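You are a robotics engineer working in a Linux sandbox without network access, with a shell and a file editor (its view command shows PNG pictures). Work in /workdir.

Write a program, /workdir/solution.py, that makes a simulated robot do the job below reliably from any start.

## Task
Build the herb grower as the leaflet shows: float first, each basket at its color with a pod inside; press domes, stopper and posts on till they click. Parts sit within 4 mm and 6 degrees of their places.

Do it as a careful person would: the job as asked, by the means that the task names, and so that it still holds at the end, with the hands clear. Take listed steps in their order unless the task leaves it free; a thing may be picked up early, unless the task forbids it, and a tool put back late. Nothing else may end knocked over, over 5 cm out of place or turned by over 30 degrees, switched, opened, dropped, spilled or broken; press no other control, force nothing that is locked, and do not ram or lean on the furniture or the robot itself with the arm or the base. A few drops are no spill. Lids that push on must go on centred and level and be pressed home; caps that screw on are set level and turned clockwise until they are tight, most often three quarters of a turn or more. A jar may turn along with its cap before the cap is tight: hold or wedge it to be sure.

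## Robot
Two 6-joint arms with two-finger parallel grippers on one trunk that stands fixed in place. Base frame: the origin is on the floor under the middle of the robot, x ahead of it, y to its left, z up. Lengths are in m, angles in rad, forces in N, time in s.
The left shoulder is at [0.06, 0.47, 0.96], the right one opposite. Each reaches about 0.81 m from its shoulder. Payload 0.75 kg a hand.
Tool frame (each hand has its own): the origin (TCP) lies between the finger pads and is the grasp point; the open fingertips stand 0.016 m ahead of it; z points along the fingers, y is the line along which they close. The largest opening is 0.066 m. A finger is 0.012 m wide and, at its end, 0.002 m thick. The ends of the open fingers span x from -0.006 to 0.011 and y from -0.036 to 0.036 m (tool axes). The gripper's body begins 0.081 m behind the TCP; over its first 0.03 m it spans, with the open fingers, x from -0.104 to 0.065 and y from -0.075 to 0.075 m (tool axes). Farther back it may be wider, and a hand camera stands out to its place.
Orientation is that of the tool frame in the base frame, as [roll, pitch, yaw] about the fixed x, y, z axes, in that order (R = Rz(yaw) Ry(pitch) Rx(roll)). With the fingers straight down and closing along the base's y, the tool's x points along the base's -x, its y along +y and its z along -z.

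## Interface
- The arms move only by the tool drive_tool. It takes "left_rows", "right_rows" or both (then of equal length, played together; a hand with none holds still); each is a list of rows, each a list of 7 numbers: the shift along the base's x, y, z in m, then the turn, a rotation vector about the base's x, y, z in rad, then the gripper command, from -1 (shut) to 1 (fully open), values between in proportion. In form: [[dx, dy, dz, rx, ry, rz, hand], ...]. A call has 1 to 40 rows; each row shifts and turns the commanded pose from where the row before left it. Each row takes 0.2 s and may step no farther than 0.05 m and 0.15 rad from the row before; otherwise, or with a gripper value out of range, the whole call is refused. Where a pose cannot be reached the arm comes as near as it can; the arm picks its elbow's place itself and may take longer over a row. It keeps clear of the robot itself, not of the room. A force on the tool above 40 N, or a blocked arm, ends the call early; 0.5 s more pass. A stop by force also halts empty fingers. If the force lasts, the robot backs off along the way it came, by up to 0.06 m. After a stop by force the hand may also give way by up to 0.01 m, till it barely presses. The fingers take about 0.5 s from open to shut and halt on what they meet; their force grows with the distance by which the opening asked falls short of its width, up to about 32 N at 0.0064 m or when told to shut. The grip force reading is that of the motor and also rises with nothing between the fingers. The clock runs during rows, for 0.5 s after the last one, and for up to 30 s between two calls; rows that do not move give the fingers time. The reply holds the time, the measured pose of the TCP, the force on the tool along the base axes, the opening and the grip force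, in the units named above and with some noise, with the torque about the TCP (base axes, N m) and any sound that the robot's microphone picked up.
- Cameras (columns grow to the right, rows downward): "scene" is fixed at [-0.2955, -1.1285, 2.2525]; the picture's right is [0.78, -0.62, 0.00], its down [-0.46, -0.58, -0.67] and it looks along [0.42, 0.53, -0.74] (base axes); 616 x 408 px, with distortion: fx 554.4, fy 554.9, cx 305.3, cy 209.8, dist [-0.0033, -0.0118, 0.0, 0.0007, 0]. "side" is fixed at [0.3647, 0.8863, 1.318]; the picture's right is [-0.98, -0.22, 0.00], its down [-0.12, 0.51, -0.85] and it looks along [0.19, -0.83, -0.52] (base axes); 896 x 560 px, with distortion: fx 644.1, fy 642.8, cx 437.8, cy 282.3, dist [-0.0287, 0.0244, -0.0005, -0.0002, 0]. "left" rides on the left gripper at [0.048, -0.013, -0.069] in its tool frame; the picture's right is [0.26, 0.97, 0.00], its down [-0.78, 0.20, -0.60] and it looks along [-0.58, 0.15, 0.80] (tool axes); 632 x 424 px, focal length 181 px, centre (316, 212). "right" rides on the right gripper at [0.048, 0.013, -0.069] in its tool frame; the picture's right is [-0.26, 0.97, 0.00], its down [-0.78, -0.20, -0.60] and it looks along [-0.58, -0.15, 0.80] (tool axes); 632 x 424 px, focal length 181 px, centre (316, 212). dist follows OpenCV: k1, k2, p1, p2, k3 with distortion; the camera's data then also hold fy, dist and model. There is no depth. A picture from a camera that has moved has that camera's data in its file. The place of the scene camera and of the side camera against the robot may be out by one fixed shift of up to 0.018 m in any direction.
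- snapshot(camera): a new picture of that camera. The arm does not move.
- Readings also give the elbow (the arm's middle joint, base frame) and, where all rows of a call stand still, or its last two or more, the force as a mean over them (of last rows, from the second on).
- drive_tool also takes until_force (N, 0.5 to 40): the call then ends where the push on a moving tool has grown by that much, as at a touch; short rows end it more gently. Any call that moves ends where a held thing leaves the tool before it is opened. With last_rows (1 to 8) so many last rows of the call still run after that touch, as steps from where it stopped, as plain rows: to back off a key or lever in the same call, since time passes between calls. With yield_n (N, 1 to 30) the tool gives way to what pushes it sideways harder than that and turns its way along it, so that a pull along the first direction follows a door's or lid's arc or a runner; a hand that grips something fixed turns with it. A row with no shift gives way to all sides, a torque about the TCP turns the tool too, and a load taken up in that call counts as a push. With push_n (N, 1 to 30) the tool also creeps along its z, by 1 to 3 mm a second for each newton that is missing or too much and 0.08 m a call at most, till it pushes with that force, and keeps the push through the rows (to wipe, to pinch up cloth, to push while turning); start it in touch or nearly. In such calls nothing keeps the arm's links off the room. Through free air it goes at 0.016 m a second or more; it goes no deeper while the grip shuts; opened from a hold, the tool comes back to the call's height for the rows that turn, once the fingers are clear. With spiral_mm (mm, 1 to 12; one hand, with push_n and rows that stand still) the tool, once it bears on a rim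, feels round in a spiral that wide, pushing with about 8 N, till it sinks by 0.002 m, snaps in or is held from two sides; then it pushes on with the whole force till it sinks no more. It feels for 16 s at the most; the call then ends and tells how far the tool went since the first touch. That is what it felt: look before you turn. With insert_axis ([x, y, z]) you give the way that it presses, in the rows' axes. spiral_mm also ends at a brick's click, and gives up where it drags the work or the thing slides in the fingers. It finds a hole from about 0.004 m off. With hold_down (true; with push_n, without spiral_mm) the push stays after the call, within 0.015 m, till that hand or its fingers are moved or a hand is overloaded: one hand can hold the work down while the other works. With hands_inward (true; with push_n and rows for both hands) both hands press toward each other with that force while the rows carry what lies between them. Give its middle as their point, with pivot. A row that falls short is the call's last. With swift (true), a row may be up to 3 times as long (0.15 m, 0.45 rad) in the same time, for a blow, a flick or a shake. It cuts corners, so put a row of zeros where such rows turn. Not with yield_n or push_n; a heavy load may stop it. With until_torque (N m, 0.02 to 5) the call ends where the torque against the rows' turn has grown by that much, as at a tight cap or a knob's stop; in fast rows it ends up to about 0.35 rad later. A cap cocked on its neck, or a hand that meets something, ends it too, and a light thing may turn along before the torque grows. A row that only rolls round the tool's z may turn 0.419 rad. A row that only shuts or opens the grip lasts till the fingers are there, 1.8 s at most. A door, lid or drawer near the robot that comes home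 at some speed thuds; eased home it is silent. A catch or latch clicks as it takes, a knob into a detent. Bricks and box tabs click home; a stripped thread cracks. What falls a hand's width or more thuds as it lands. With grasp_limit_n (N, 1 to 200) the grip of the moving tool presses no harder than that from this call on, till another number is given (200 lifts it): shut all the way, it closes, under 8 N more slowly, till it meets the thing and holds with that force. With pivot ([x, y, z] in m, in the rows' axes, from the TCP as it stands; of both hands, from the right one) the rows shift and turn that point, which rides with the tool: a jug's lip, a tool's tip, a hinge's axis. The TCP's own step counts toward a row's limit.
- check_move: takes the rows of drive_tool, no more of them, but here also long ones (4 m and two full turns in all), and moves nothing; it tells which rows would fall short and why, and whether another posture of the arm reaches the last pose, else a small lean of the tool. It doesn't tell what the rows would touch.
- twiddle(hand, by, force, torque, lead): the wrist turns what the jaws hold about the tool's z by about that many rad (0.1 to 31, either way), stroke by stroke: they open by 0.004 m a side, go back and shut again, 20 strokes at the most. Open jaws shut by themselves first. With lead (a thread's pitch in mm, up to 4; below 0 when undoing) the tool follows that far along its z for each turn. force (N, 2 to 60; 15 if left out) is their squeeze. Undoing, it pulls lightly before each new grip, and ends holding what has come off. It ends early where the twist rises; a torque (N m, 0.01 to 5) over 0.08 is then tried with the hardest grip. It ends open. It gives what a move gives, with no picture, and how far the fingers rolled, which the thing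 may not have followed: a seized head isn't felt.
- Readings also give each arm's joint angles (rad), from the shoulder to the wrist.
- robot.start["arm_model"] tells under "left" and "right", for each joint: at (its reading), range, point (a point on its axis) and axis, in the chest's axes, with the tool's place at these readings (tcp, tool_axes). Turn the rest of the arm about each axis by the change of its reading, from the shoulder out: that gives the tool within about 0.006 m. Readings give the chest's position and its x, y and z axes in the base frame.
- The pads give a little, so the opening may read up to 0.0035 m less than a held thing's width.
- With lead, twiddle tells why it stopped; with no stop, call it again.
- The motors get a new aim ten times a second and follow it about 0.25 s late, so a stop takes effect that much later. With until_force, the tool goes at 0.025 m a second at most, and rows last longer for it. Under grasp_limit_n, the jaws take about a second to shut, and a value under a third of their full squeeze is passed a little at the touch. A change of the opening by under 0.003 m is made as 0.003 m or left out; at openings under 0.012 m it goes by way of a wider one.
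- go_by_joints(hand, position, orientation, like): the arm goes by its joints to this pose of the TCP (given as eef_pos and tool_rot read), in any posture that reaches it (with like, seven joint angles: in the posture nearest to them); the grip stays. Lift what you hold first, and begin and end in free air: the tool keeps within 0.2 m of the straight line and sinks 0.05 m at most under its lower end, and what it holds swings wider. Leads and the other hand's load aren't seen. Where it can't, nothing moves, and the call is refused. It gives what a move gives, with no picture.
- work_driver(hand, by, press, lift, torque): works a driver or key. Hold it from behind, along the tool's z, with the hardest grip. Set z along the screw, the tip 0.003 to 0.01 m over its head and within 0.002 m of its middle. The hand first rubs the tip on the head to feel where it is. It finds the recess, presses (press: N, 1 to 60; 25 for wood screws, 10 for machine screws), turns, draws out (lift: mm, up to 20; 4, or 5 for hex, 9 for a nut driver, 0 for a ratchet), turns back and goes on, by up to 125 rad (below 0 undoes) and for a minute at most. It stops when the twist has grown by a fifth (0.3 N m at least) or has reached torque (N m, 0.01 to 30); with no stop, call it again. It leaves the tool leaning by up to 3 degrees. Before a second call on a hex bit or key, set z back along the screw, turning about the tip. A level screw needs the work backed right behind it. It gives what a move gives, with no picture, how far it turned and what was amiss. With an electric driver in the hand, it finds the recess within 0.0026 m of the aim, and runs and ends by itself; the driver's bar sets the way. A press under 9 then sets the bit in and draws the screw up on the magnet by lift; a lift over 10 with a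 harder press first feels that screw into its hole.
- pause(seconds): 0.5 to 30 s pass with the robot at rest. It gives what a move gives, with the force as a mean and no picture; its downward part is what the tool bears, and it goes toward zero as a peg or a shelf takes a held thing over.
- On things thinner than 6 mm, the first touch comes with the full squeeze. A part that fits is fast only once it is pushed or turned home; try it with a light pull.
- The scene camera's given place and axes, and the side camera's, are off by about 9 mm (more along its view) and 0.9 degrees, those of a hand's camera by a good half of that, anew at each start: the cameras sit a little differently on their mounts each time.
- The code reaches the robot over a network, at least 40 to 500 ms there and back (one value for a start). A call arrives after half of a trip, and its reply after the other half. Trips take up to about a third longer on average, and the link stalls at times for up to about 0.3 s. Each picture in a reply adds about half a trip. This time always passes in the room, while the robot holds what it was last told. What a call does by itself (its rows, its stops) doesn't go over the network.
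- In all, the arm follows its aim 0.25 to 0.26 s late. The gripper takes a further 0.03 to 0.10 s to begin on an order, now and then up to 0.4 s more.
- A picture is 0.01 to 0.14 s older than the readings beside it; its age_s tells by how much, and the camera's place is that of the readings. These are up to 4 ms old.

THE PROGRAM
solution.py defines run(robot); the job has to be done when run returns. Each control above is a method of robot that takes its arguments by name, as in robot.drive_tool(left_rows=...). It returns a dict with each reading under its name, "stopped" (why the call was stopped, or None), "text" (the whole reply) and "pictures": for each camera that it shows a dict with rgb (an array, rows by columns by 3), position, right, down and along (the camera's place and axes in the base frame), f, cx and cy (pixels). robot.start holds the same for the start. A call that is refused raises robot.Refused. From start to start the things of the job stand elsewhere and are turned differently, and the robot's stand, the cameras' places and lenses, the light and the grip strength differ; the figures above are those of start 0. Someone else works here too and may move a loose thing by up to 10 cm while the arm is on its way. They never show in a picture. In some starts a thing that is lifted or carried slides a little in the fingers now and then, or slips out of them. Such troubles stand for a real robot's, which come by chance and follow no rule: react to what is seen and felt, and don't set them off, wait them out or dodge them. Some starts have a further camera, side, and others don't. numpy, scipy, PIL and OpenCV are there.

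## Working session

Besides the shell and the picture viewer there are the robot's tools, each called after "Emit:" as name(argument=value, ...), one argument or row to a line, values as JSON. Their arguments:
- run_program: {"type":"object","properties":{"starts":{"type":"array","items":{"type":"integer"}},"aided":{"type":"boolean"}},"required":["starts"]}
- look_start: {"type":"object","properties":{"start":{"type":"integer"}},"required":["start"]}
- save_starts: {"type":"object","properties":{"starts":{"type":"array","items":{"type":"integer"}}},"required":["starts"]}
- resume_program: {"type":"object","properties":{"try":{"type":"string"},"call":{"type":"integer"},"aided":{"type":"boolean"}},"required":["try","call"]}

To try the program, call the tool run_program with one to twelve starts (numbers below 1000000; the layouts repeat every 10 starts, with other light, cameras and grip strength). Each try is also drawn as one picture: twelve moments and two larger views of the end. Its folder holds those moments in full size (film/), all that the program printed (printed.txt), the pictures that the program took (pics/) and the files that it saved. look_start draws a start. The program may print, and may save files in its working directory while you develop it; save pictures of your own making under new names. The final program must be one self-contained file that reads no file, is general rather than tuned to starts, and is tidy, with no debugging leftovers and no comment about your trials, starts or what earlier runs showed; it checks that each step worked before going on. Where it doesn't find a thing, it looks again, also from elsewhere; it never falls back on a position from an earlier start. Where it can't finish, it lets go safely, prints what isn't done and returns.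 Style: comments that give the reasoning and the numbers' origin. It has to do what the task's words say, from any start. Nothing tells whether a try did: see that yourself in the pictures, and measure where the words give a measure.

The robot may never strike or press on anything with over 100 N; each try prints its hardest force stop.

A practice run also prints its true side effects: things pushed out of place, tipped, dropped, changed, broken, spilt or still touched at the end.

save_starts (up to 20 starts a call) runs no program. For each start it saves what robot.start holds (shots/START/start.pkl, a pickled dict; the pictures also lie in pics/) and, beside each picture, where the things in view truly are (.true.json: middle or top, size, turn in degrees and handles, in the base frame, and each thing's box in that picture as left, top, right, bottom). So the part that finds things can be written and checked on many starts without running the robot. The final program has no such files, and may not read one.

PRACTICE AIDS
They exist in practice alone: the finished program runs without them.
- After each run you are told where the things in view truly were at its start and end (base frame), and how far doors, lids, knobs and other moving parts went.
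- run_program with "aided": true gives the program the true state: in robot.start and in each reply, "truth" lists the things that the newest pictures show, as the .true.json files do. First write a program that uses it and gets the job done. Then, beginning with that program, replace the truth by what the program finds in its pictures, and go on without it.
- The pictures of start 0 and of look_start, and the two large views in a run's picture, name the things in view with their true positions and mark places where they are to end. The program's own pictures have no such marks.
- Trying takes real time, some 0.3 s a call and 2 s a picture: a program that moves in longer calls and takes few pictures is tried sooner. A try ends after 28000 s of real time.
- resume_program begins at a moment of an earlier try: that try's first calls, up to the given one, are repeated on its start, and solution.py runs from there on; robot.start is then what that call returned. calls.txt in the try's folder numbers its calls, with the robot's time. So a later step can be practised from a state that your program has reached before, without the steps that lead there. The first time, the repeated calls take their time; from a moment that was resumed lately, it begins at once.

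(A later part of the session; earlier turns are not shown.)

```bash
cd /workdir && python dev/tr.py 020_start358 195 330 deck trough 'in hand|above|lower|rub|short|TROUBLE|confirm|seated|!|set down ' | cut -c1-200; echo; python dev/tr.py 020_start363 250 298 deck trough 'in hand|above|lower|rub|short|TROUBLE|confirm|seated|!' | cut -c1-200
```

```text
202 confirm trough 0.84 1 [-1.3 -0.1  1.3] [-0.   0.3  0.4]   TRUE -4.9 -389.1 -12 yaw 175 tilt 0 z[754, 768]
202 confirm float 0.9 0.27 [-0.4 -0.3  1.9] [0.4 0.  0. ]   TRUE -4.9 -389.1 -12 yaw 175 tilt 0 z[754, 768]
202 seated? float [ 0.8  0.5 -0. ] 0.44 [-0.  -0.2]   TRUE -4.9 -389.1 -12 yaw 175 tilt 0 z[754, 768]
220 confirm deck 0.95 1 [ 0.1 -0.1  0. ] [0. 0. 0.]   TRUE -4.9 -389.1 -12 yaw 175 tilt 0 z[754, 768]
229 in hand deck 0 0.88 0.11 first 0.88 0.11 [-0.2 -0.8  0.5] [ 0.  -0.7  0. ] w 17.0   TRUE -2.9 -389.2 43 yaw 175 tilt 0 z[809, 823]
242 in hand deck 0 0.86 0.61 first 0.86 0.61 [-0.2 -0.2  0.2] [-0.1 -0.6 -0.1] w 17.0   TRUE -6.0 -68.7 93 yaw 0 tilt 1 z[858, 874]
242 confirm trough 0.81 1 [-0.3  0.6  0. ] [ 0.  -0.   0.4]   TRUE -6.0 -68.7 93 yaw 0 tilt 1 z[858, 874]
247 above (0, 0) [-0.5 -0.4 34.1  1.1 -0.1  2.7] tilt 1.01   TRUE 1.0 -0.1 68 yaw 1 tilt 1 z[833, 850]
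249 lower 22.0 23.96 [-0.5 -0.1 23.3 -1.4 -4.4  3. ] [2.3, -2.8, 4.2]   TRUE 1.0 -0.1 57 yaw 1 tilt 1 z[821, 840]
251 lower 13.67 14.76 [-0.2  0.2 14.6  0.7 -1.   1.1] [0.4, -0.2, 3.4]   TRUE 1.0 -0.1 49 yaw 1 tilt 1 z[813, 831]
252 lower 5.33 6.22 [-0.7  0.4  5.8 -0.2 -2.8  1.3] [2.8, -1.3, 2.8]   TRUE 0.9 -1.1 40 yaw 1 tilt 1 z[804, 822]
254 lower -3.0 -0.2 [ 0.1 -0.2 -0.2 -0.7 -0.2 -0.9] [-14.5, 8.8, 4.1]   TRUE -0.0 0.0 34 yaw 1 tilt 0 z[800, 814]
257    ! 100 stopped in row 13 (left hand): the force on the tool passed its limit at 40 N (the readings are from after the s   TRUE -0.3 -3.0 50 yaw 1 tilt 15 z[800, 845]
257 rub [ 1.2  1.1 -1.3  1.5 -3.9 -6.4]   TRUE -0.3 -3.0 50 yaw 1 tilt 15 z[800, 845]
258 lower -4.0 -5.52 [-1.5 -1.1 -6.2  0.5  7.2 -3.7] [-3.0, 1.9, 4.2]   TRUE 3.0 -0.3 45 yaw 1 tilt 11 z[800, 835]
258 in hand deck 14 0.55 0.45 first 0.41 0.46 [ 1.7 -0.  -1.4] [ 7.3  9.1 -0.7] w 12.2   TRUE 3.0 -0.3 45 yaw 1 tilt 11 z[800, 835]
261 TROUBLE the deck does not go in   TRUE 6.1 0.5 85 yaw 1 tilt 11 z[839, 876]
276 in hand deck 0 0.37 0.06 first 0.37 0.06 [ 0.7 -0.2 -1.3] [-1.1  3.2 -0.2] w 12.2   TRUE -0.9 -389.4 56 yaw 175 tilt 10 z[811, 847]
281 lower 3.0 3.27 [ 0.1 -0.5  3.3 -1.2  0.7 -0.9] [1.6, 0.3, 2.4]   TRUE -4.8 -387.1 9 yaw 175 tilt 11 z[764, 801]
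282 lower -2.5 -3.13 [ 0.1 -0.6 -3.1 -1.8  2.7 -1. ] [0.2, 1.2, 2.1]   TRUE -3.8 -387.1 3 yaw 175 tilt 11 z[757, 794]
283 lower -6.0 -6.74 [-0.3 -0.8 -6.7 -2.3  4.6 -1.1] [-2.6, -0.2, 4.0]   TRUE -3.8 -387.1 0 yaw 175 tilt 11 z[754, 791]
284 lower -10.0 -6.73 [ 0.3 -0.7 -6.7 -1.  -1.3 -1.2] [-3.1, -1.0, 8.1]   TRUE -4.8 -387.1 -1 yaw 175 tilt 11 z[754, 791]
284 set down [ 0.3 -0.7 -6.7 -1.  -1.3 -1.2] [521.7 587.5 759.7]   TRUE -4.8 -387.1 -1 yaw 175 tilt 11 z[754, 791]
290 confirm deck 0.96 1 [-0.5 -0.4  0.3] [ 0.  -0.   0.2]   TRUE -4.8 -388.1 -12 yaw 175 tilt 0 z[754, 768]
319 confirm deck 0.96 1 [-0.1 -0.1  0.1] [0. 0. 0.]   TRUE -4.8 -388.1 -12 yaw 175 tilt 0 z[754, 768]
328 in hand deck 0 0.84 0.02 first 0.84 0.02 [-0.3 -1.3  0.5] [ 0.1 -0.6  0. ] w 17.0   TRUE -1.9 -388.3 43 yaw 175 tilt 0 z[808, 823]

256 in hand deck 0 0.79 0.28 first 0.79 0.28 [-0.6 -0.3  0.2] [ 0.1 -0.3  0. ] w 17.0   TRUE -259.3 -265.4 44 yaw 140 tilt 0 z[810, 825]
272 in hand deck 0 0.78 0.24 first 0.78 0.24 [ 0.  -0.1 -0.1] [-0.  0. -0.] w 17.0   TRUE -4.5 -38.0 83 yaw 0 tilt 1 z[848, 863]
272 confirm trough 0.76 1 [-0.6 -0.6  0. ] [ 0. -0. -0.]   TRUE -4.5 -38.0 83 yaw 0 tilt 1 z[848, 863]
276 above (0, 0) [-0.4 -0.1 33.  -0.8  0.5 -0.3] tilt 0.64   TRUE 1.4 0.1 65 yaw 0 tilt 1 z[830, 846]
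278 lower 22.0 22.85 [ 0.   0.2 22.8  1.3  0.3 -2. ] [1.8, -1.0, 2.3]   TRUE 0.6 0.8 55 yaw 0 tilt 1 z[820, 837]
279 lower 13.67 14.0 [-0.1  0.3 13.9  3.2  1.4 -2.4] [-2.0, 1.8, 2.5]   TRUE 0.6 0.8 46 yaw 0 tilt 1 z[811, 827]
281 lower 5.33 7.05 [ 0.1 -0.2  6.8  0.4 -2.7  1.5] [2.3, 0.2, 3.6]   TRUE 0.6 0.8 39 yaw 0 tilt 1 z[803, 821]
283 lower -3.0 1.55 [-0.1  0.1  1.5  1.8  1.1 -3.2] [-1.1, 1.1, 9.4]   TRUE 0.6 0.8 34 yaw 0 tilt 0 z[800, 814]
292 rub [-1.2  1.6  1.  -3.5 -0.1  3.3]   TRUE 0.6 0.8 34 yaw 0 tilt 0 z[800, 814]
294 lower -4.0 1.06 [ 0.2  1.   0.9 -0.5 -2.1  6.8] [-19.3, 12.1, 4.6]   TRUE -0.1 1.4 34 yaw 0 tilt 0 z[800, 814]
294 in hand deck 0 0.67 0.19 first 0.67 0.19 [-0.4 -0.  -0.3] [-0.5 -0.5 -0. ] w 17.0   TRUE -0.1 1.4 34 yaw 0 tilt 0 z[800, 814]
297 TROUBLE the deck does not go in   TRUE 0.6 0.8 72 yaw 0 tilt 0 z[838, 852]
```

```bash
cd /workdir && awk '$1>=755 && $1<=905' runs/020_start352/out.txt | grep -E "pick|down|shut|TROUBLE|locate|improv|!" | cut -c1-140 | head -60; echo; awk '($1>=1262 && $1<=1325)||($1>=1560 && $1<=1660)' runs/020_start352/out.txt | grep -E "pick|down|shut|TROUBLE|locate|improv|!" | cut -c1-140 | head -70
```

```text
765 locate purple basket 0.84 0.86 lean 82.94 [ 422.  -378.7  758.4] [-0.3  0.   1.5]
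765 pick purple basket right 5.9
778 down [  0.3   3.3   2.2   6.5 -12.1  -2.6] tilt 26.69
781 down [-1.7  2.4  1.2  3.4 -1.1 -1.8] tilt 26.69
784 down [-2.1  0.3  0.4  0.1 11.9 -4.4] tilt 26.69
786 shut purple basket 38.7 34.8 9.4 [ -1.9   0.6   0.6   3.5  12.2 -10.8]
790 TROUBLE the fingers did not close well on the purple basket
797 locate purple basket 0.83 0.83 lean 83.89 [ 423.5 -378.9  758.9] [ 1.  -0.4  0.5]
797 pick purple basket right 5.95
809 down [-0.4  0.5  1.9  3.1  2.8 -8.2] tilt 27.78
811 down [ 1.   0.2  0.4 -3.3 -3.2  3.5] tilt 27.78
813 shut purple basket 38.4 34.8 9.8 [ 1.   0.2  0.3 -4.1 -2.7  5.3]
817 TROUBLE the fingers did not close well on the purple basket
825 locate purple basket 0.86 0.83 lean 84.03 [ 422.8 -378.9  759. ] [-0.9  0.3  0.2]
825 pick purple basket right 5.99
837 down [-0.4  1.3  0.5 -0.1  1.   3.2] tilt 29.09
839 shut purple basket 38.7 34.8 9.7 [-0.5  1.7  0.7 -1.9 -1.7  1.3]
843 TROUBLE the fingers did not close well on the purple basket
850 locate purple basket 0.86 0.85 lean 84.69 [ 423.7 -380.2  757.8] [ 0.9 -1.6 -1. ]
850 pick purple basket right 6.01
865 down [-0.4 -0.5  0.4  0.6  2.1  6.5] tilt 29.26
867 shut purple basket 38.4 34.8 9.6 [ 0.3 -0.6  0.9 -0.2  2.4  4.9]
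871 TROUBLE the fingers did not close well on the purple basket
878 locate purple basket 0.84 0.82 lean 84.9 [ 421.9 -380.2  758.6] [-2.1  0.1  0.8]
878 pick purple basket right 6.05
891 down [-0.5  0.3 -0.7  4.9 -1.7 -6.9] tilt 30.25
893 shut purple basket 34.2 34.8 10.1 [ 0.1  0.7 -0.7  4.7 -4.7 -8.4]
896 picked purple basket askew False False -0.6 0.78

1268 down [-0.2  0.3 -3.3  0.6 -4.4 -2.3] tilt 43.6
1271 down [-1.5 -0.9 -5.1  0.3 -3.1 -0.2] tilt 43.6
1273 down [-2.1 -1.5 -4.8  2.8  1.   3.4] tilt 43.6
1276 down [-0.1 -0.7 -3.4  1.5 -0.5  5.1] tilt 43.6
1279 down [ 0.2 -2.  -4.4  3.  -2.2  2. ] tilt 43.6
1282 down [-0.6 -2.5 -5.6  1.3  1.6  3.4] tilt 43.6
1284 down [ 1.  -1.9 -3.1  9.3 -1.6 -8.3] tilt 43.6
1287 down [ 0.6 -2.8 -3.2  5.2 -1.5 -7.7] tilt 43.6
1290 down [ 1.6 -2.5 -2.5  7.2 -1.8 -7.5] tilt 43.6
1295 TROUBLE the fingers did not close well on the dome
1304 locate dome 0.49 0.88 lean 5.26 [ 503.9 -282.4  767.1] [ 0.3 -0.1  0.9]
1304 pick dome right 7.74
1320 down [-0.9 -0.3 -0.  -2.6  0.9  6. ] tilt 50.0
1322 shut dome 40.2 41.0 32.8 [-0.7 -0.8 -0.  -2.8 -1.4  7.6]
1324 picked dome askew True False -0.8 0.51
1562 down [ -1.   -2.8  -3.6   4.9  11.4 -10.3] tilt 35.0
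1565 down [ -0.3  -2.5  -3.5   8.8  14.3 -17.3] tilt 35.0
1568 down [  0.1  -2.5  -3.7   7.1  10.2 -15.4] tilt 35.0
1571 down [-0.6 -2.6 -4.6  0.6  6.8 -4.2] tilt 35.0
1573 down [ -0.8  -3.5  -3.1   4.2  12.5 -12. ] tilt 35.0
1576 down [ -0.6  -3.4  -3.    3.5  20.2 -13.8] tilt 35.0
1579 down [ -0.5  -3.9  -2.5   6.8  15.8 -14.1] tilt 35.0
1582 down [ -0.8  -4.   -2.4   4.5  20.5 -13. ] tilt 35.0
1587 TROUBLE the fingers did not close well on the dome
1593 locate dome 0.53 0.88 lean 3.71 [ 740.5 -282.8  768. ] [ 0.3 -0.5  0.1]
1593 pick dome right 7.14
1603 down [-2.   0.7 -5.5  2.9 10.8 -1.6] tilt 35.0
1606 down [ -1.2   0.5  -4.1   9.6  27.4 -16.9] tilt 35.0
1608 down [-3.7  0.5 -7.1  4.8 13.6 -2. ] tilt 35.0
1612 down [-2.3 -0.8 -6.5  3.7  7.5 -6.5] tilt 35.0
1614 down [-1.2 -1.2 -4.6 -0.5  5.7 -4.2] tilt 35.0
1617 down [ -0.9  -1.5  -4.4   2.2   5.5 -10.5] tilt 35.0
1620 down [-1.2 -1.6 -4.3  0.1  6.  -3.2] tilt 35.0
1623 down [-1.8 -1.6 -4.   1.9  8.8 -5. ] tilt 35.0
1625 down [-4.  -2.2 -9.4 -2.  15.6 -4.3] tilt 35.0
1629 TROUBLE the fingers did not close well on the dome
1635 locate dome 0.54 0.91 lean 2.82 [ 740.  -282.7  768.4] [-0.1 -0.2  0.4]
1635 pick dome right 7.43
1645 down [-3.8 -1.2 -3.8 -4.1 12.2 -9.8] tilt 45.0
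1648 down [ -2.2  -1.6  -2.9   8.6  15.7 -13.4] tilt 45.0
1650 down [-1.2 -0.7 -3.2  1.5  7.5 -0.4] tilt 45.0
1653 down [ -0.5  -1.5  -3.    7.3  10.5 -16.1] tilt 45.0
1656 down [ -0.3  -1.4  -2.5   7.8  10.3 -14.4] tilt 45.0
1659 down [-1.2 -1.6 -2.7  2.3  9.6 -5. ] tilt 45.0
```

```bash
cd /workdir && wc -l src/*.py && cat src/e_find.py
```

```text
   109 src/a_head.py
   253 src/b_arm.py
    51 src/c_parts.py
   221 src/c_shape.py
   131 src/c_view.py
   157 src/d_calib.py
    25 src/dev_log.py
   263 src/e_find.py
    51 src/e_fit.py
   124 src/f_room.py
   235 src/g_plan.py
   292 src/h_eyes.py
   403 src/i_hands.py
   269 src/j_job.py
  2584 total


# ---------------------------------------------------------------- finding things

CELL = 3 * MM


def white_of(views):
    """What a camera makes of white: the brightest 3 % of its pixels show the trough, lamp or leaflet.
    The cast is taken from those that are not overexposed."""
    def brightest(colours):
        return hue_of(np.median(colours[colours.min(1) >= np.percentile(colours.min(1), 97)], 0))

    colours = np.vstack([view.rgb[view.clear > 0][::7] for view in views])
    return np.append(brightest(colours[colours.max(1) < 245])[:2], brightest(colours)[2])


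def paints_of(views, tray):
    """The paints as the camera that took these pictures sees them. A dome differs from the tray by less
    than white can be judged, so once the small tray is found, both are reckoned from its own colour."""
    paints, white = np.float32(list(PAINTS.values())), white_of(views)
    paints[:, :3] += white
    if tray.pose is not None:
        points, colours = carry(tray.pose, grid((-0.15, -0.05), (0.15, 0.115), 8 * MM, 8 * MM).reshape(-1, 3)), []
        for view in views:
            pixels, depth = view.project(points)
            colours += list(view.at(view.rgb, pixels[(view.at(view.clear, pixels) > 0) & (depth > 0.03) & (depth < 0.45)]))
        if len(colours) > 100:
            paints[np.isin(list(PAINTS), ["grey", "clear"]), :3] += np.median(hue_of(colours), 0) - white - LIT_TRAY
    return paints


def votes(views, paints, points):
    """For each point, the share of the pictures that show one of the paints there; near ones count more."""
    agree, total = 0, 0.3
    for view in views:
        pixels, depth = view.project(points)
        weight = view.at(view.clear, pixels) * (depth > 0.03) * 0.3 / np.maximum(norm(points - view.eye), 0.2)
        agree, total = agree + weight * view.at(view.shows(paints), pixels), total + weight
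    return agree / total


def grid(low, high, z, cell=CELL):
    x, y = np.meshgrid(np.arange(low[0], high[0], cell), np.arange(low[1], high[1], cell), indexing="ij")
    return np.stack([x, y, 0 * x + z], -1)


def stencil(thing, z):
    """A level cut through a thing: above 0 within its outline, below 0 in a band around it."""
    half = CELL * np.ceil(thing.shape.radius / CELL + 5)
    solid = thing.distance(grid((-half, -half), (half + CELL / 2,) * 2, z)) < 1 * MM
    inside = np.zeros(solid.shape, np.uint8)
    cv2.drawContours(inside, cv2.findContours(np.uint8(solid), cv2.RETR_EXTERNAL, cv2.CHAIN_APPROX_NONE)[0], -1, 1, -1)
    away = cv2.distanceTransform(1 - inside, cv2.DIST_L2, 5)
    band = (away > 1) & (away < 5.5)
    return np.float32(inside / max(inside.sum(), 1) - band / max(band.sum(), 1))


def guesses(thing, views, table, low, high, places, rivals=()):
    """Poses at which the thing's outline holds much of its paint and little lies around it. Rivals are
    other things of that paint; none is made within 2 cm of them or behind one that leans."""
    shape, ways, scores = thing.shape, [], []
    for lean, support in shape.rests:
        model = thing.at(shape.resting((table + support) * UP, lean))
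        if shape.round:
            heights = table + support + np.ptp(carry(model.pose, shape.skin)[:, 2]) * np.array([0.3, 0.6, 0.88])
        else:
            heights = table + support + np.array([1 * MM, shape.solids[0].top - 1 * MM])
        layers = [(np.float32(votes(views, thing.paints, grid(low, high, z))), stencil(model, z)) for z in heights]
        yaws = np.arange(0.0, 360, 4 if not shape.round else 15 if np.sin(lean) > 0.1 else 360)
        ways.append(np.array([shape.resting(support * UP, lean, yaw * DEG) for yaw in yaws]))
        scores.append(np.array([np.mean([matched(share, cut, yaw) for share, cut in layers], 0) for yaw in yaws]))
    spots, found = grid(low, high, table), []
    best = np.max([own.max(0) for own in scores], 0)
    for rival in rivals:
        off = carry(inverse(rival.pose), spots) - rival.shape.middle
        best[(np.abs(off) < rival.shape.box[1] - rival.shape.middle + 0.02)[..., :2].all(-1)] = 0
    for _ in range(places):
        if best.max() < 0.05:
            break
        apart = 0.7 * min(shape.radius, 0.045) if shape.round else 0.07
        near = norm(spots - spots[np.unravel_index(best.argmax(), best.shape)]) < apart
        best[near] = 0
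        # Paint tells poorly which end is which, so each way of resting there gets its chance.
        for own_ways, own in zip(ways, scores):
            here = own[:, near]
            way, spot = np.unravel_index(np.argsort(-here, axis=None)[:60 * len(here)], here.shape)
            poses = shifted(own_ways[way], spots[near][spot])
            merit = here[way, spot] - (overhang(thing, poses, views) if shape.round else 0)
            for _ in range(4 if shape.round else 2):
                if np.isfinite(merit.max()):
                    found.append(poses[merit.argmax()])
                    axis = 2 if shape.round else 0
                    merit[poses[:, :3, axis] @ found[-1][:3, axis] > np.cos(25 * DEG if shape.round else 1.5)] = -np.inf
    return found


def matched(share, cut, yaw, border=cv2.BORDER_REPLICATE):
    """A map filtered with a turned stencil. Paint that reaches the map's border goes on beyond it, as the floor's does."""
    turned = cv2.warpAffine(cut, cv2.getRotationMatrix2D((len(cut) // 2,) * 2, yaw, 1), cut.shape)
    return cv2.filter2D(share, -1, turned, borderType=border)


def overhang(thing, poses, views):
    """How far the thing would stick out of its paint at each pose, in mm on average. Only the table's
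    paint is surely behind it; any other may be something in front, and counts half."""
    points = carry(poses, thing.shape.skin[::len(thing.shape.skin) // 50 + 1])
    near, total = showing(thing.at(poses[0]), views)[:8], 0
    for view in near:
        pixels, depth = view.project(points)
        away = cv2.distanceTransform(np.uint8(~view.shows(thing.paints)), cv2.DIST_L2, 3)
        off = np.minimum(view.at(away, pixels) * depth / view.f / MM, 5) * view.at(view.clear, pixels)
        total += (off * (0.5 + 0.5 * view.at(view.shows(["table"]), pixels))).mean(1) / len(near)
    return total


def spread(thing, shift, height, lean, yaw):
    """How far a thing may be off (mm and degrees), turning about its middle; a post about its foot."""
    S = np.diag([shift * MM, shift * MM, height * MM, lean * DEG, lean * DEG, yaw * DEG])
    if thing.shape is not POST or lean_of(thing.pose) > 30 * DEG:
        S[:3, 3:] = np.cross(S[3:, 3:].T, thing.pose[:3, 3] - thing.middle).T
    return S


def likeness(thing, views, others):
    """How well the thing's outline and the patch of its paint overlap in the pictures, 0 to 1."""
    if not thing.paints:
        return 0.3              # bare metal mirrors its surroundings; its edges alone have to tell
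    radius, paints = thing.shape.radius, thing.paints
    trays = [other.distance(thing.middle[None], 1)[0] for other in others if other.shape in (SMALL_TRAY, LARGE_TRAY)]
    if thing.shape.clear and trays and min(trays) > 0.03:
        paints = paints + ["grey"]          # on anything darker than the tray a dome looks like the tray
    across, depths = np.linspace(-1.15, 1.15, 15) * radius, np.arange(-radius, radius, 3 * MM)
    both, either = 0, 5
    for view in views:
        sight = unit(thing.middle - view.eye)
        u = unit(np.cross(sight, view.camera[:3, 1] + view.camera[:3, 0]))
        points = (thing.middle + across[:, None, None] * u + across[:, None] * np.cross(sight, u)).reshape(-1, 3)
        pixels, depth = view.project(points)
        seen = (view.at(view.clear, pixels) > 0) & (depth > 0.03)
        if seen.any():
            walk = points[seen, None] + depths[:, None] * unit(points[seen] - view.eye)[:, None]
            solid = thing.distance(walk, 0) < 0
            covered, painted = solid.any(1), view.at(view.shows(paints), pixels[seen])
            first = np.where(covered[:, None], walk[np.arange(len(walk)), solid.argmax(1)], points[seen])
            counts = view.unhidden(first, others)
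            both, either = both + (covered & painted)[counts].sum(), either + (covered | painted)[counts].sum()
    return both / either


def showing(thing, views):
    """The pictures that show some of the thing, the nearest first."""
    points = carry(thing.pose, thing.shape.skin)
    views = [view for view in views if view.at(view.clear, view.project(points)[0]).mean() > (0.3 if thing.shape.round else 0.12)]
    return sorted(views, key=lambda view: norm(view.eye - thing.middle))


def ranked(thing, poses, views, others, rough=True):
    """The thing fitted from each of the poses, as (score, edges, paint, thing), the best first."""
    trials = []
    for T in poses:
        trial, around = thing.at(T), others + [rider.at(T @ rider.pose) for rider in thing.riders]
        near = showing(trial, views)[:12]
        if trial.shape.round:
            loose = spread(trial, 5, 4, 4, 10) if 0.5 < lean_of(T) < 2.6 else spread(trial, 6, 6, 3, 3)
            edges = fit(trial, near, loose, around, (4, 3, 2, 1.5, 1))
        else:
            # Reaching far, a fit would use height and lean to put two parallel edges on one step.
            if rough:
                fit(trial, near, spread(trial, 6, 0.2, 0.02, 3), around, (6, 5, 4, 3, 2))
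            edges = fit(trial, near, spread(trial, 3, 1.5, 0.4, 1.5), around, (2, 2, 1.5, 1, 1))
        paint = likeness(trial, near, around)
        skin = carry(trial.pose, trial.shape.skin) + 4 * MM * UP          # clear of what it stands on
        # Where pictures leave it open, a thing is rather as it was than not, and rather not upside down.
        belief = 1.12 if T is thing.pose else 0.88 if lean_of(T) > 2.6 else 1
        if not any((other.distance(skin) < -2 * MM).mean() > 0.15
                   or other.shape is trial.shape and norm(other.middle - trial.middle) < 14 * MM for other in others):
            trials.append((belief * edges * (paint + 0.2), edges, paint, trial))
    return sorted(trials, key=lambda trial: -trial[0])


def tipped(thing):
    """Poses of a standing thing that leans, as on a tray's edge or a seat's rim."""
    return [pose(thing.middle, turn(2, heading) @ turn(1, lean * DEG)) @ pose(-thing.shape.middle)
            for lean in (14, 28) for heading in HEADINGS[::3]]


def on_edge(thing, others):
    """Whether a small thing stands partly on a tray and partly beside it."""
    trays = [other for other in others if other.shape in (SMALL_TRAY, LARGE_TRAY)]
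    return any(abs(tray.shape.solids[0].section(x, y)) < thing.shape.box[1, 0] and z < thing.shape.middle[2] + 0.02
               for tray in trays for x, y, z in [place(inverse(tray.pose), thing.middle)])


def second_thoughts(thing, trials, views, others):
    """A fit stays near where it began, so unless nearly all edges were found the best trial is tried again.
    A standing thing is tipped, if there is a reason why it might lean. A long thing is slid along its long
    edges, which fit anywhere, and then, as long as that helps, moved each way by the 5 mm between its edges."""
    def tried(poses, rough):
        return sorted(trials + ranked(trials[0][3], poses, views, others, rough), key=lambda trial: -trial[0])

    if not trials or trials[0][1] > 0.8:
        return trials
    best = trials[0][3]
    if best.shape.round:
        may_lean = lean_of(best.pose) < 40 * DEG and best.shape is not POST and (thing.askew or on_edge(best, others))
        return tried(tipped(best) if may_lean else [], True)
    trials = tried([best.pose @ pose([side * far * MM, 0, 0]) for far in (0, 12, 25, 38, 51) for side in (1, -1)][1:], True)
    kicks = [(5, 0, 0, 0, 0, 0), (0, 4, 0, 0, 0, 0), (0, 0, 0, 0, 0, 2)]
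    level = thing.pose is not None and (best.shape is TROUGH or thing.riders)
    if best.shape in (DECK, LAMP) and not level:            # left at their seats, these may lie askew
        kicks += [(0, 0, 6, 0, 0, 0), (0, 0, 0, 4, 0, 0), (0, 0, 0, 10, 0, 0), (0, 0, 0, 0, 2.5, 0), (0, 0, 0, 0, 6, 0)]
    kicks = nudged(pose(), np.vstack([np.zeros(6), kicks, np.negative(kicks)]) * np.repeat([MM, DEG], 3))
    for _ in range(4):
        before, T = trials[0][1], trials[0][3].pose
        if level:
            T = pose([*T[:2, 3], thing.pose[2, 3]], turn(2, heading_of(T)))
        if before < 0.85:
            trials = tried(T @ kicks, False)
        if trials[0][1] < before + 0.02:
            break
    return trials


def lying_posts(views, room, post, low, high):
    """A post mirrors what is round it, so a lying one is found by its two long sides alone: in the
    pictures laid flat at the height of its axis, on the table, on a tray or across a tray's edge."""
    cell, found = 1.5 * MM, []
    sides = np.zeros((2, 101, 101), np.float32)
    sides[0, 5:-5, 45], sides[1, 5:-5, 55] = 1 / 91, 1 / 91
    for height in room.table + np.array([7.4, 11.4, 15.4]) * MM:
        spots, runs, total = grid(low, high, height, cell), 0, 0.3
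        for view in views:
            pixels, depth = view.project(spots)
            flat = cv2.remap(view.tone, np.float32(pixels), None, cv2.INTER_LINEAR)
            step = cv2.Sobel(flat, -1, 0, 1) + 1j * cv2.Sobel(flat, -1, 1, 0)
            weight = view.at(view.clear, pixels) * (depth > 0.03) * (0.2 / norm(spots - view.eye)) ** 2
            # Squared, a step's direction is the same from dark to light as from light to dark.
            runs, total = runs + weight * (step ** 2).sum(-1) / ((np.abs(step) ** 2).sum(-1) + 0.3 ** 2), total + weight
        runs *= (room.distance(spots + 3 * MM * UP, [post]) > 1 * MM) / total
        for yaw in range(0, 180, 3):
            along = np.float32(-(runs * np.exp(-2j * yaw * DEG)).real)
            both = np.minimum(*(matched(along, side, yaw, cv2.BORDER_CONSTANT) for side in sides))
            found.append((both.max(), spots.reshape(-1, 3)[both.argmax()], yaw * DEG))
    return [pose(spot, turn(2, yaw) @ turn(1, 90 * DEG)) @ pose(slide * MM * UP - POST.middle)
            for _, spot, yaw in sorted(found, key=lambda one: -one[0])[:10] for slide in range(-24, 25, 8)]


def black_end_up(post, views):
    """A post's pose, turned end over end if its top pin, which is black, seems to be the paler one."""
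    pins = carry(post.pose, np.array([[5, 9, 13], [162, 166, 170]]).reshape(-1, 1) * MM * UP)
    foot, top = sum(view.at(view.tone, view.project(pins)[0]).reshape(2, -1).mean(1) for view in showing(post, views)[:5])
    return post.pose if top < foot else post.pose @ pose(176 * MM * UP, turn(0, np.pi))


def leaflet_guesses(views, table):
    """Poses of the leaning card at which it is white just inside its foot and sides, and not just outside."""
    x, y, yaw = (a.ravel() for a in np.meshgrid(np.arange(0.6, 1, 0.012), np.arange(-0.3, 0.45, 0.024), np.arange(-42, 43, 6) * DEG))
    poses = pose(np.c_[x, y, 0 * x + table], turn(2, yaw) @ turn(1, -61 * DEG))
    rim = [[(inward, y, 0) for y in np.linspace(-180, 180, 9)]
           + [(x, side * (211 - inward), 0) for x in (40, 110, 180) for side in (1, -1)] for inward in (12, -12)]
    inside, outside = (votes(views, ["white"], carry(poses, np.array(points) * MM)).mean(1) for points in rim)
    return poses[np.argsort(outside - inside)[:3]]
```

```bash
cd /workdir && cat src/h_eyes.py
```

```text
# ---------------------------------------------------------------- looking

# Tool poses that show the whole work place, 6 cm above the tallest part, and that turn the hand
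# enough to calibrate the arm: x, y (m), heading and tilt (degrees).
SURVEY = {"left": [(.50, .45, 0, 10), (.53, .47, -60, 5), (.57, .48, -110, 15), (.48, .37, -160, -15), (.56, .37, 65, 15),
                   (.51, .40, -20, 30), (.52, .29, -80, 25), (.45, .18, -35, 25), (.44, .13, 35, 10), (.50, .25, -130, 10)],
          "right": [(.49, -.31, 0, 10), (.55, -.33, 75, 15), (.52, -.25, 130, 5), (.45, -.30, 170, -20), (.55, -.35, 20, 35),
                    (.51, -.28, -50, 10), (.49, -.19, 40, 25), (.42, -.12, -15, 15), (.47, -.13, 105, 15), (.42, -.08, 55, 40)]}
SURVEY_HEIGHT = {"left": 1.0, "right": 0.98}
WORK_PLACE = (0.3, -0.6), (0.88, 0.76)
FOUND = 0.28                # a thing that is there scores about 0.5, a bare place at most 0.15
PADS = (TIP - 5 * UP) * MM  # where the fingertips bear on a thing, in the tool frame


def usual(thing):
    """The least share of its edges that a thing usually shows in a close picture. A dome's are faint,
    and a post mirrors its surroundings."""
    return 0.5 if thing.shape in (DOME, POST) else 0.62


def levelled(thing):
    """The thing's pose without a lean that is too slight to be real."""
    if lean_of(thing.pose) > min(6 * DEG, 6 * MM / (thing.shape.height if thing.shape.round else thing.shape.radius)):
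        return thing.pose
    R = turn(2, heading_of(thing.pose))
    return pose(thing.middle - R @ thing.shape.middle, R)


class Eyes:
    """Keeps the room's picture of the things true."""

    def __init__(self, room, arms):
        self.room, self.arms, self.surveys = room, arms, 0

    def park(self, arm):
        home = pose([0.28, 0.56 * arm.side, 1.08], tool_axes(0.3 * arm.side, 0))
        if norm(arm.tcp - home[:3, 3]) > 0.05:
            self.room.travel(arm, home)

    def use(self, arm):
        """Only one arm is over the table at a time."""
        for other in self.arms:
            if other is not arm:
                self.park(other)

    def survey(self):
        """Pictures of the whole work place; each survey looks from other sides than the one before."""
        views, swivel = [], (0, 25, -25)[self.surveys % 3]
        self.surveys += 1
        for arm in self.arms:
            self.use(arm)
            for x, y, heading, tilt in SURVEY[arm.name]:
                T = pose([x, y, SURVEY_HEIGHT[arm.name]], tool_axes((heading + swivel) * DEG, tilt * DEG))
                if arm.slack(arm.ik(T)) > 0 and self.room.clearance(arm, arm.ik(T), arm.opening, loaded=True) > 0.02:
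                    self.room.travel(arm, T)
                    views.append(arm.look())
        return views

    def locate(self, alike, poses, views):
        """Gives things of one kind the best of these poses, once fitted. Returns those that got none."""
        missing, work = list(alike), self.room.work if alike[0] is self.anchor else []
        alike[0].riders = [thing.at(inverse(alike[0].pose) @ thing.pose) for thing in work if thing not in alike]
        others = [thing for thing in self.room.things if thing not in alike + work]
        for score, edges, paint, trial in second_thoughts(alike[0], ranked(alike[0], poses, views, others), views, others):
            taken = any(norm(trial.middle - thing.middle) < 0.02 for thing in alike if thing not in missing)
            clear = trial.shape.round or alike[0].pose is None or edges > usual(trial) - 0.04
            if missing and score > FOUND and clear and not taken:
                thing = missing.pop(0)
                say('locate', thing.name, edges, paint, 'lean', lean_of(trial.pose) / DEG, trial.middle * 1000, '' if thing.pose is None else (trial.middle - thing.middle) * 1000)  #dev
                self.put(thing, levelled(trial))
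            elif missing and not taken: say('  weak', trial.name, edges, paint, trial.middle * 1000)  #dev
        return missing

    def put(self, thing, T):
        if thing is self.anchor:
            self.room.move_work(thing.pose, T)
        thing.pose = T
        if thing not in self.room.things:
            self.room.things.append(thing)

    @property
    def anchor(self):
        """The trough, or once it is on the deck, stands for all that is mounted."""
        return next((thing for shape in (DECK, TROUGH) for thing in self.room.work if thing.shape is shape), None)

    def candidates(self, thing, views, low, high, places):
        """Poses that a thing's paint suggests: on the table or a tray, or on the deck once that is on."""
        room = self.room
        rivals = [other for other in room.things if other.paints == thing.paints == ["white"] and (thing.pose is None or other.shape is LEAFLET)]
        mounted = thing is self.anchor and thing.shape is DECK
        poses = guesses(thing, views, room.table + mounted * (RIM * MM - DECK.rests[0][1]), low, high, places, rivals)
        if not thing.shape.round and thing.pose is not None:
            if thing.home is not None and not mounted:
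                # A long part that has been carried may have dropped on the table or a tray. Left at its
                # seat, it may ride 16 mm high on the posts' pins or the float's stem.
                foot, levels = thing.middle[2] - thing.shape.middle[2], [room.table, room.table + PLATE * MM]
                if foot > room.table + 0.04:
                    levels += [foot, foot + 8 * MM, foot + 16 * MM]
                for level in levels:
                    poses += guesses(thing, views, level - thing.shape.rests[0][1], low, high, 1)
            # A close look may not show which end is which, but no push turns a thing right round.
            return [T @ pose(R=turn(2, np.pi * (T[:3, 0] @ thing.pose[:3, 0] < 0))) for T in poses]
        if thing.shape.clear and room.work:
            thing = Thing(thing.name, thing.shape, thing.paints + ["grey"])
            poses += guesses(thing, views, room.table, low, high, places)
        if room.work and self.anchor.shape is DECK and thing.shape.round:
            def over_deck(T):
                return (np.abs(place(inverse(self.anchor.pose) @ T, thing.shape.middle)[:2]) < DECK.box[1, :2]).all()

            poses = [T for T in poses if not over_deck(T)]
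            if (np.abs(self.anchor.middle[:2] - np.add(low, high) / 2) < np.subtract(high, low) / 2 + 0.13).all():
                poses += filter(over_deck, guesses(thing, views, room.table + (RIM + 3) * MM, low, high, places))
        return poses

    def find_post(self, post, views, low, high, fallen):
        """Whether a post is in an area. One that stands has its foot in a socket or an ear and leans
        in their play, by up to 8 degrees. In an ear it stands 3 mm high till it has clicked, and then
        leans by less than 2 degrees."""
        others, play = [other for other in self.room.things if other is not post], (2 if post.clicked else 8) * DEG
        stands = [seat for seat in self.room.stands if (low < seat.pose[:2, 3]).all() and (seat.pose[:2, 3] < high).all()
                  and not any(other.shape is POST and seat.holds(other) for other in others)]
        for tray in {seat.bases[0] for seat in stands if not seat.clicks}:
            self.confirm(tray, views, 2.5, 1.5)
        standing = [nudged(seat.pose, np.array([0, 0, 3 * MM * (seat.clicks and not post.clicked), x, y, 0])) for seat in stands
                    for x, y in itertools.product(np.arange(-7.5, 8, 1.5) * DEG, repeat=2) if np.hypot(x, y) < play]
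        for lying in (False, True)[:1 + fallen]:
            results = [(0, 0, post)]
            for trial in map(post.at, lying_posts(views, self.room, post, low, high) if lying else standing):
                loose = spread(trial, 4, 3, 2, 2) if lying else spread(trial, 1.5, 1.5, 1, 1)
                results.append((*fit_post(trial, showing(trial, views)[:5], loose, others), trial))
            score, edges, trial = max(results, key=lambda result: result[0])
            say('find post', lying, score, edges, trial.pose[:3, 3] * 1000, trial.pose[:3, 2] / DEG)  #dev
            # Where there is no post, these stay under 1.3 and 0.5, or one of them does; and what
            # mimics a post is seldom both upright and just where the post was, so then less will do.
            expected = norm(trial.pose[:3, 3] - post.pose[:3, 3]) < 6 * MM and lean_of(trial.pose) < 2.5 * DEG
            if score > 1.33 - 0.2 * expected and edges > 0.57 - 0.05 * expected:
                post.pose = black_end_up(trial, views) if lying else trial.pose
                return True
        return False

    def search(self, thing, views, reach):
        """Whether pictures show a thing within a reach of where it was, or with no reach anywhere."""
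        spot = thing.middle[:2]
        area = (spot - reach - thing.shape.radius, spot + reach + thing.shape.radius) if reach else WORK_PLACE
        if thing.shape is POST:
            # The edges of a long part can mimic a lying post, so one that stood is first sought standing.
            return self.find_post(thing, views, *area, not reach or reach > 0.1 or lean_of(thing.pose) > 30 * DEG)
        return not self.locate([thing], [thing.pose] + self.candidates(thing, views, *area, 2), views)

    def looks(self, arm, thing, distance, count):
        self.use(arm)
        views = []
        for _ in range(count):
            views.append(self.room.look_at(arm, thing, distance + 0.5 * thing.shape.radius, views))
        return views

    def inspect(self, thing, arm):
        """Finds out from two sides how a thing lies. If it has gone, it is looked for in the 10 cm
        around, then everywhere."""
        thing.views, work = [], self.room.work
        if thing is self.anchor:
            self.put(thing, pose([*thing.pose[:2, 3], self.room.table + RIM * MM * (thing.shape is DECK)], turn(2, heading_of(thing.pose))))
        for reach, distance, count in ((0.02, 0.17, 2), (0.13, 0.27, 3), (None, 0, 0)):
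            views = self.looks(arm, thing, distance, count) if reach else self.survey()
            if count == 2 and thing is not self.anchor and self.anchor.distance(thing.middle[None], 1)[0] < 0.04:
                self.follow_work(views)
            found = self.search(thing, views, reach)
            for view in views: note('inspect', view, [thing], self.room)  #dev
            if not found:
                continue
            if count != 2:
                views = self.looks(arm, thing, 0.17, 2)
                if thing.shape is POST:
                    self.search(thing, views, 0.02)
                else:
                    self.confirm(thing, views, 3, 3, 3 * (lean_of(thing.pose) > 0))
            thing.views = views
            for other in self.room.things:
                if other is not thing and other.shape.round and other.shape is not POST and other not in work + [arm.held]:
                    if norm(other.middle - thing.middle) < 0.12:
                        self.confirm(other, views, 2.5, 2)
            return
        raise Trouble(f"the {thing.name} is nowhere to be seen")

    def measure(self, thing, arm):
        """Makes the pose of a part in its seat exact. If it is not there, it is left without views,
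        to be searched for."""
        views = self.looks(arm, thing, 0.17, 2)
        self.follow_work(views)
        if thing.shape is POST:
            there = self.search(thing, views, 0.02)
        else:
            there = (self.confirm(thing, views, 1.5, 2.5, 1.5) or 0) > usual(thing)
        thing.views = views if there or thing.clicked else []
        for view in views: note('measure', view, [thing], self.room)  #dev

    def confirm(self, thing, views, shift, height, lean=None):
        """How well a thing shows where it was, as the share of its edges: 0 if it is not there, None if
        the pictures show too little of that place. If it is there, its pose is made exact. Shift, height
        (mm) and lean (degrees) say how far off it may be; unless told otherwise, a level thing stays level."""
        trial, views = thing.at(thing.pose), showing(thing, views)
        others = [other for other in self.room.things if other is not thing]
        if sum(len(view.edges(thing, others)[0]) for view in views) < (20 if thing.shape.round else 35):
            say('confirm', thing.name, 'hidden')  #dev
            return None
        lean = 2 * (lean_of(thing.pose) > 1 * DEG) if lean is None else lean
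        edges = fit(trial, views, spread(trial, shift, height, lean, 2 if thing.shape.round else 1), others)
        paint = likeness(trial, views, others) if thing.shape.round and not thing.shape.clear else 1
        say('confirm', thing.name, edges, paint, (trial.middle - thing.middle) * 1000, gap(thing.pose, trial.pose)[3:] / DEG)  #dev
        if edges < usual(thing) - 0.12 or paint < 0.15:
            return 0
        self.put(thing, trial.pose)
        return edges

    def follow_work(self, views):
        """Keeps track of the trough and all that is on it. Past a long part so little of it shows
        that the fit could slide along the line of sight, so its height is then taken as known.
        Otherwise it may seem to lean by the third of a degree that the camera is off after calibration."""
        hidden = views[0].arm.held and not views[0].arm.held.shape.round
        if self.confirm(self.anchor, views, *((1.2, 0.3, 0) if hidden else (2.5, 1.5, 0.3))) == 0:
            self.anchor.views = []
            note('work gone', views[-1], [self.anchor], self.room)  #dev
            raise Trouble("the trough is not where it was")

    def in_hand(self, arm, view):
        """Measures how the held thing sits, and returns the share of its edges that fit. The pads fix
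        it across; along them it may have slid or swung. One picture tells little of its distance or of
        a short thing's swing, so the way it was taken counts till it has clearly changed."""
        thing, R, pads = arm.held, view.tool[:3, :3], place(view.tool, PADS)
        others, results = [other for other in self.room.things if other is not thing], []
        down = -UP - R[:, 1] * (R[:, 1] @ -UP)
        step = min(10 * MM / thing.shape.radius, 11 * DEG)
        swings = [k * step for k in sorted(range(-6, 7), key=abs) if abs(k) * step < 40 * DEG]
        slips = [(slide, turn(1, swing)) for slide in (0, 5 * MM, 10 * MM) for swing in swings]
        if thing.shape is DECK:                 # the pads have only its 8 mm edge, so it also tips endwise
            slips = [(0, turn(1, swing) @ turn(0, tip)) for swing in swings[:7] for tip in swings[:5]]
        loose = 1 if arm.took.grasp.width else 2.5
        swing = 2 * loose * min(1, thing.shape.radius / 0.05) ** 3
        for slide, slip in slips:
            trial = thing.at(shifted(view.tool @ pose(PADS, slip) @ pose(-PADS) @ arm.first_hold, slide * down))
            S = np.zeros((6, 7))
            S[:3, :3] = loose * R * [1 * MM, 0.5 * MM, 1 * MM]
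            S[3:, 3:6] = R * np.array([loose, 3.5 if results else swing, loose]) * DEG
            S[:3, 3:6], S[:3, 6] = np.cross(S[3:, 3:6].T, trial.pose[:3, 3] - pads).T, down * (2.5 if results else 1) * MM
            edges, paint = fit(trial, [view], S, others, shake=0.15 * MM), likeness(trial, [view], others)
            # By chance a wrong pose finds up to 0.17 more of its edges than a fair one; a real slip shows far more.
            # A long part's swing leaves less doubt than its slide.
            slid = norm(place(trial.pose @ inverse(view.tool @ arm.first_hold), pads) - pads) / MM
            doubt = 0.18 if thing.shape.round else min(0.06 + 0.03 * slid, 0.2)
            score = edges + 0.2 * paint * (not thing.shape.clear) - doubt * bool(results)
            results.append((score, edges, paint, trial))
            if len(results) == 1 and edges > 0.82:
                break
        _, edges, paint, trial = best = max(results, key=lambda result: result[0])
        hold = inverse(view.tool) @ trial.pose
        say('in hand', thing.name, [r[3] for r in results].index(trial), edges, paint, 'first', results[0][1], results[0][2], (place(hold @ inverse(arm.first_hold), PADS) - PADS) * 1000, gap(arm.first_hold, hold)[3:] / DEG, 'w', arm.opening * 1000)  #dev
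        if edges > (0.4 if best is results[0] else 0.6):
            arm.hold, thing.pose = hold, arm.tool @ hold
            if best is not results[0]:
                arm.first_hold = hold
        return edges

    def post_in_hand(self, arm, views):
        """Likewise for a post, which swings easily and looks much the same a little farther off. So it is always
        fitted afresh: from how it was taken, which leaves no doubt about its distance, and from all the ways
        it may have slipped since. By chance these score up to 0.3 more; a real slip gains over 0.5."""
        views, down, results = [view.from_tool() for view in views], -arm.first_hold[:3, 2], []
        slips = [(slide, swing, 1) for slide in range(-4, 21, 4) for swing in range(-15, 16, 3)]
        for slide, swing, slipped in [(0, swing, 0) for swing in (-1, 0, 1)] + slips:
            trial = arm.held.at(shifted(pose(PADS, turn(1, swing * DEG)) @ pose(-PADS) @ arm.first_hold, slide * MM * down))
            across, along, swivel = (1, 2.7, 2) if slipped else (0.5, 0.2, 0.5)
            S = block_diag(np.c_[across * np.cross(down, [0, 1, 0]), [0, 0.5, 0], along * down] * MM, np.diag([1, swivel, 1]) * DEG)
            S[:3, 3:] = np.cross(S[3:, 3:].T, trial.pose[:3, 3] - PADS).T
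            score, edges = fit_post(trial, views, S, shake=0.15 * MM)
            slid = (place(trial.pose @ inverse(arm.first_hold), PADS) - PADS) @ down / MM
            swung = gap(arm.first_hold, trial.pose)[4] / DEG
            results.append((score - slipped * (0.1 + 0.02 * min(abs(swung), 6) + 0.03 * np.clip(abs(slid) - 2, 0, 6)), edges, trial.pose))
        score, edges, hold = max(results, key=lambda result: result[0])
        say('in hand post', len(views), score, edges, (place(hold @ inverse(arm.first_hold), PADS) - PADS) @ down / MM, gap(arm.first_hold, hold)[3:] / DEG, 'w', arm.opening * 1000)  #dev
        if edges > 0.4:
            arm.hold, arm.held.pose = hold, arm.tool @ hold
        return edges

    def label_colours(self, deck, views, colours):
        """The colours in the order of the deck's labels."""
        patch = np.array([(x, y, PLATE) for x in range(-20, 21, 4) for y in (-10, -8, 8, 10)])
        points = np.array([carry(deck.pose, (patch + [*label, 0]) * MM) for label in LABELS])
        share = {colour: votes(showing(deck, views)[:6], [colour], points).mean(1) for colour in colours}
        say('labels', {c: np.round(s * 100) for c, s in share.items()})  #dev
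        return max(itertools.permutations(colours), key=lambda order: sum(share[c][k] for k, c in enumerate(order)))
```

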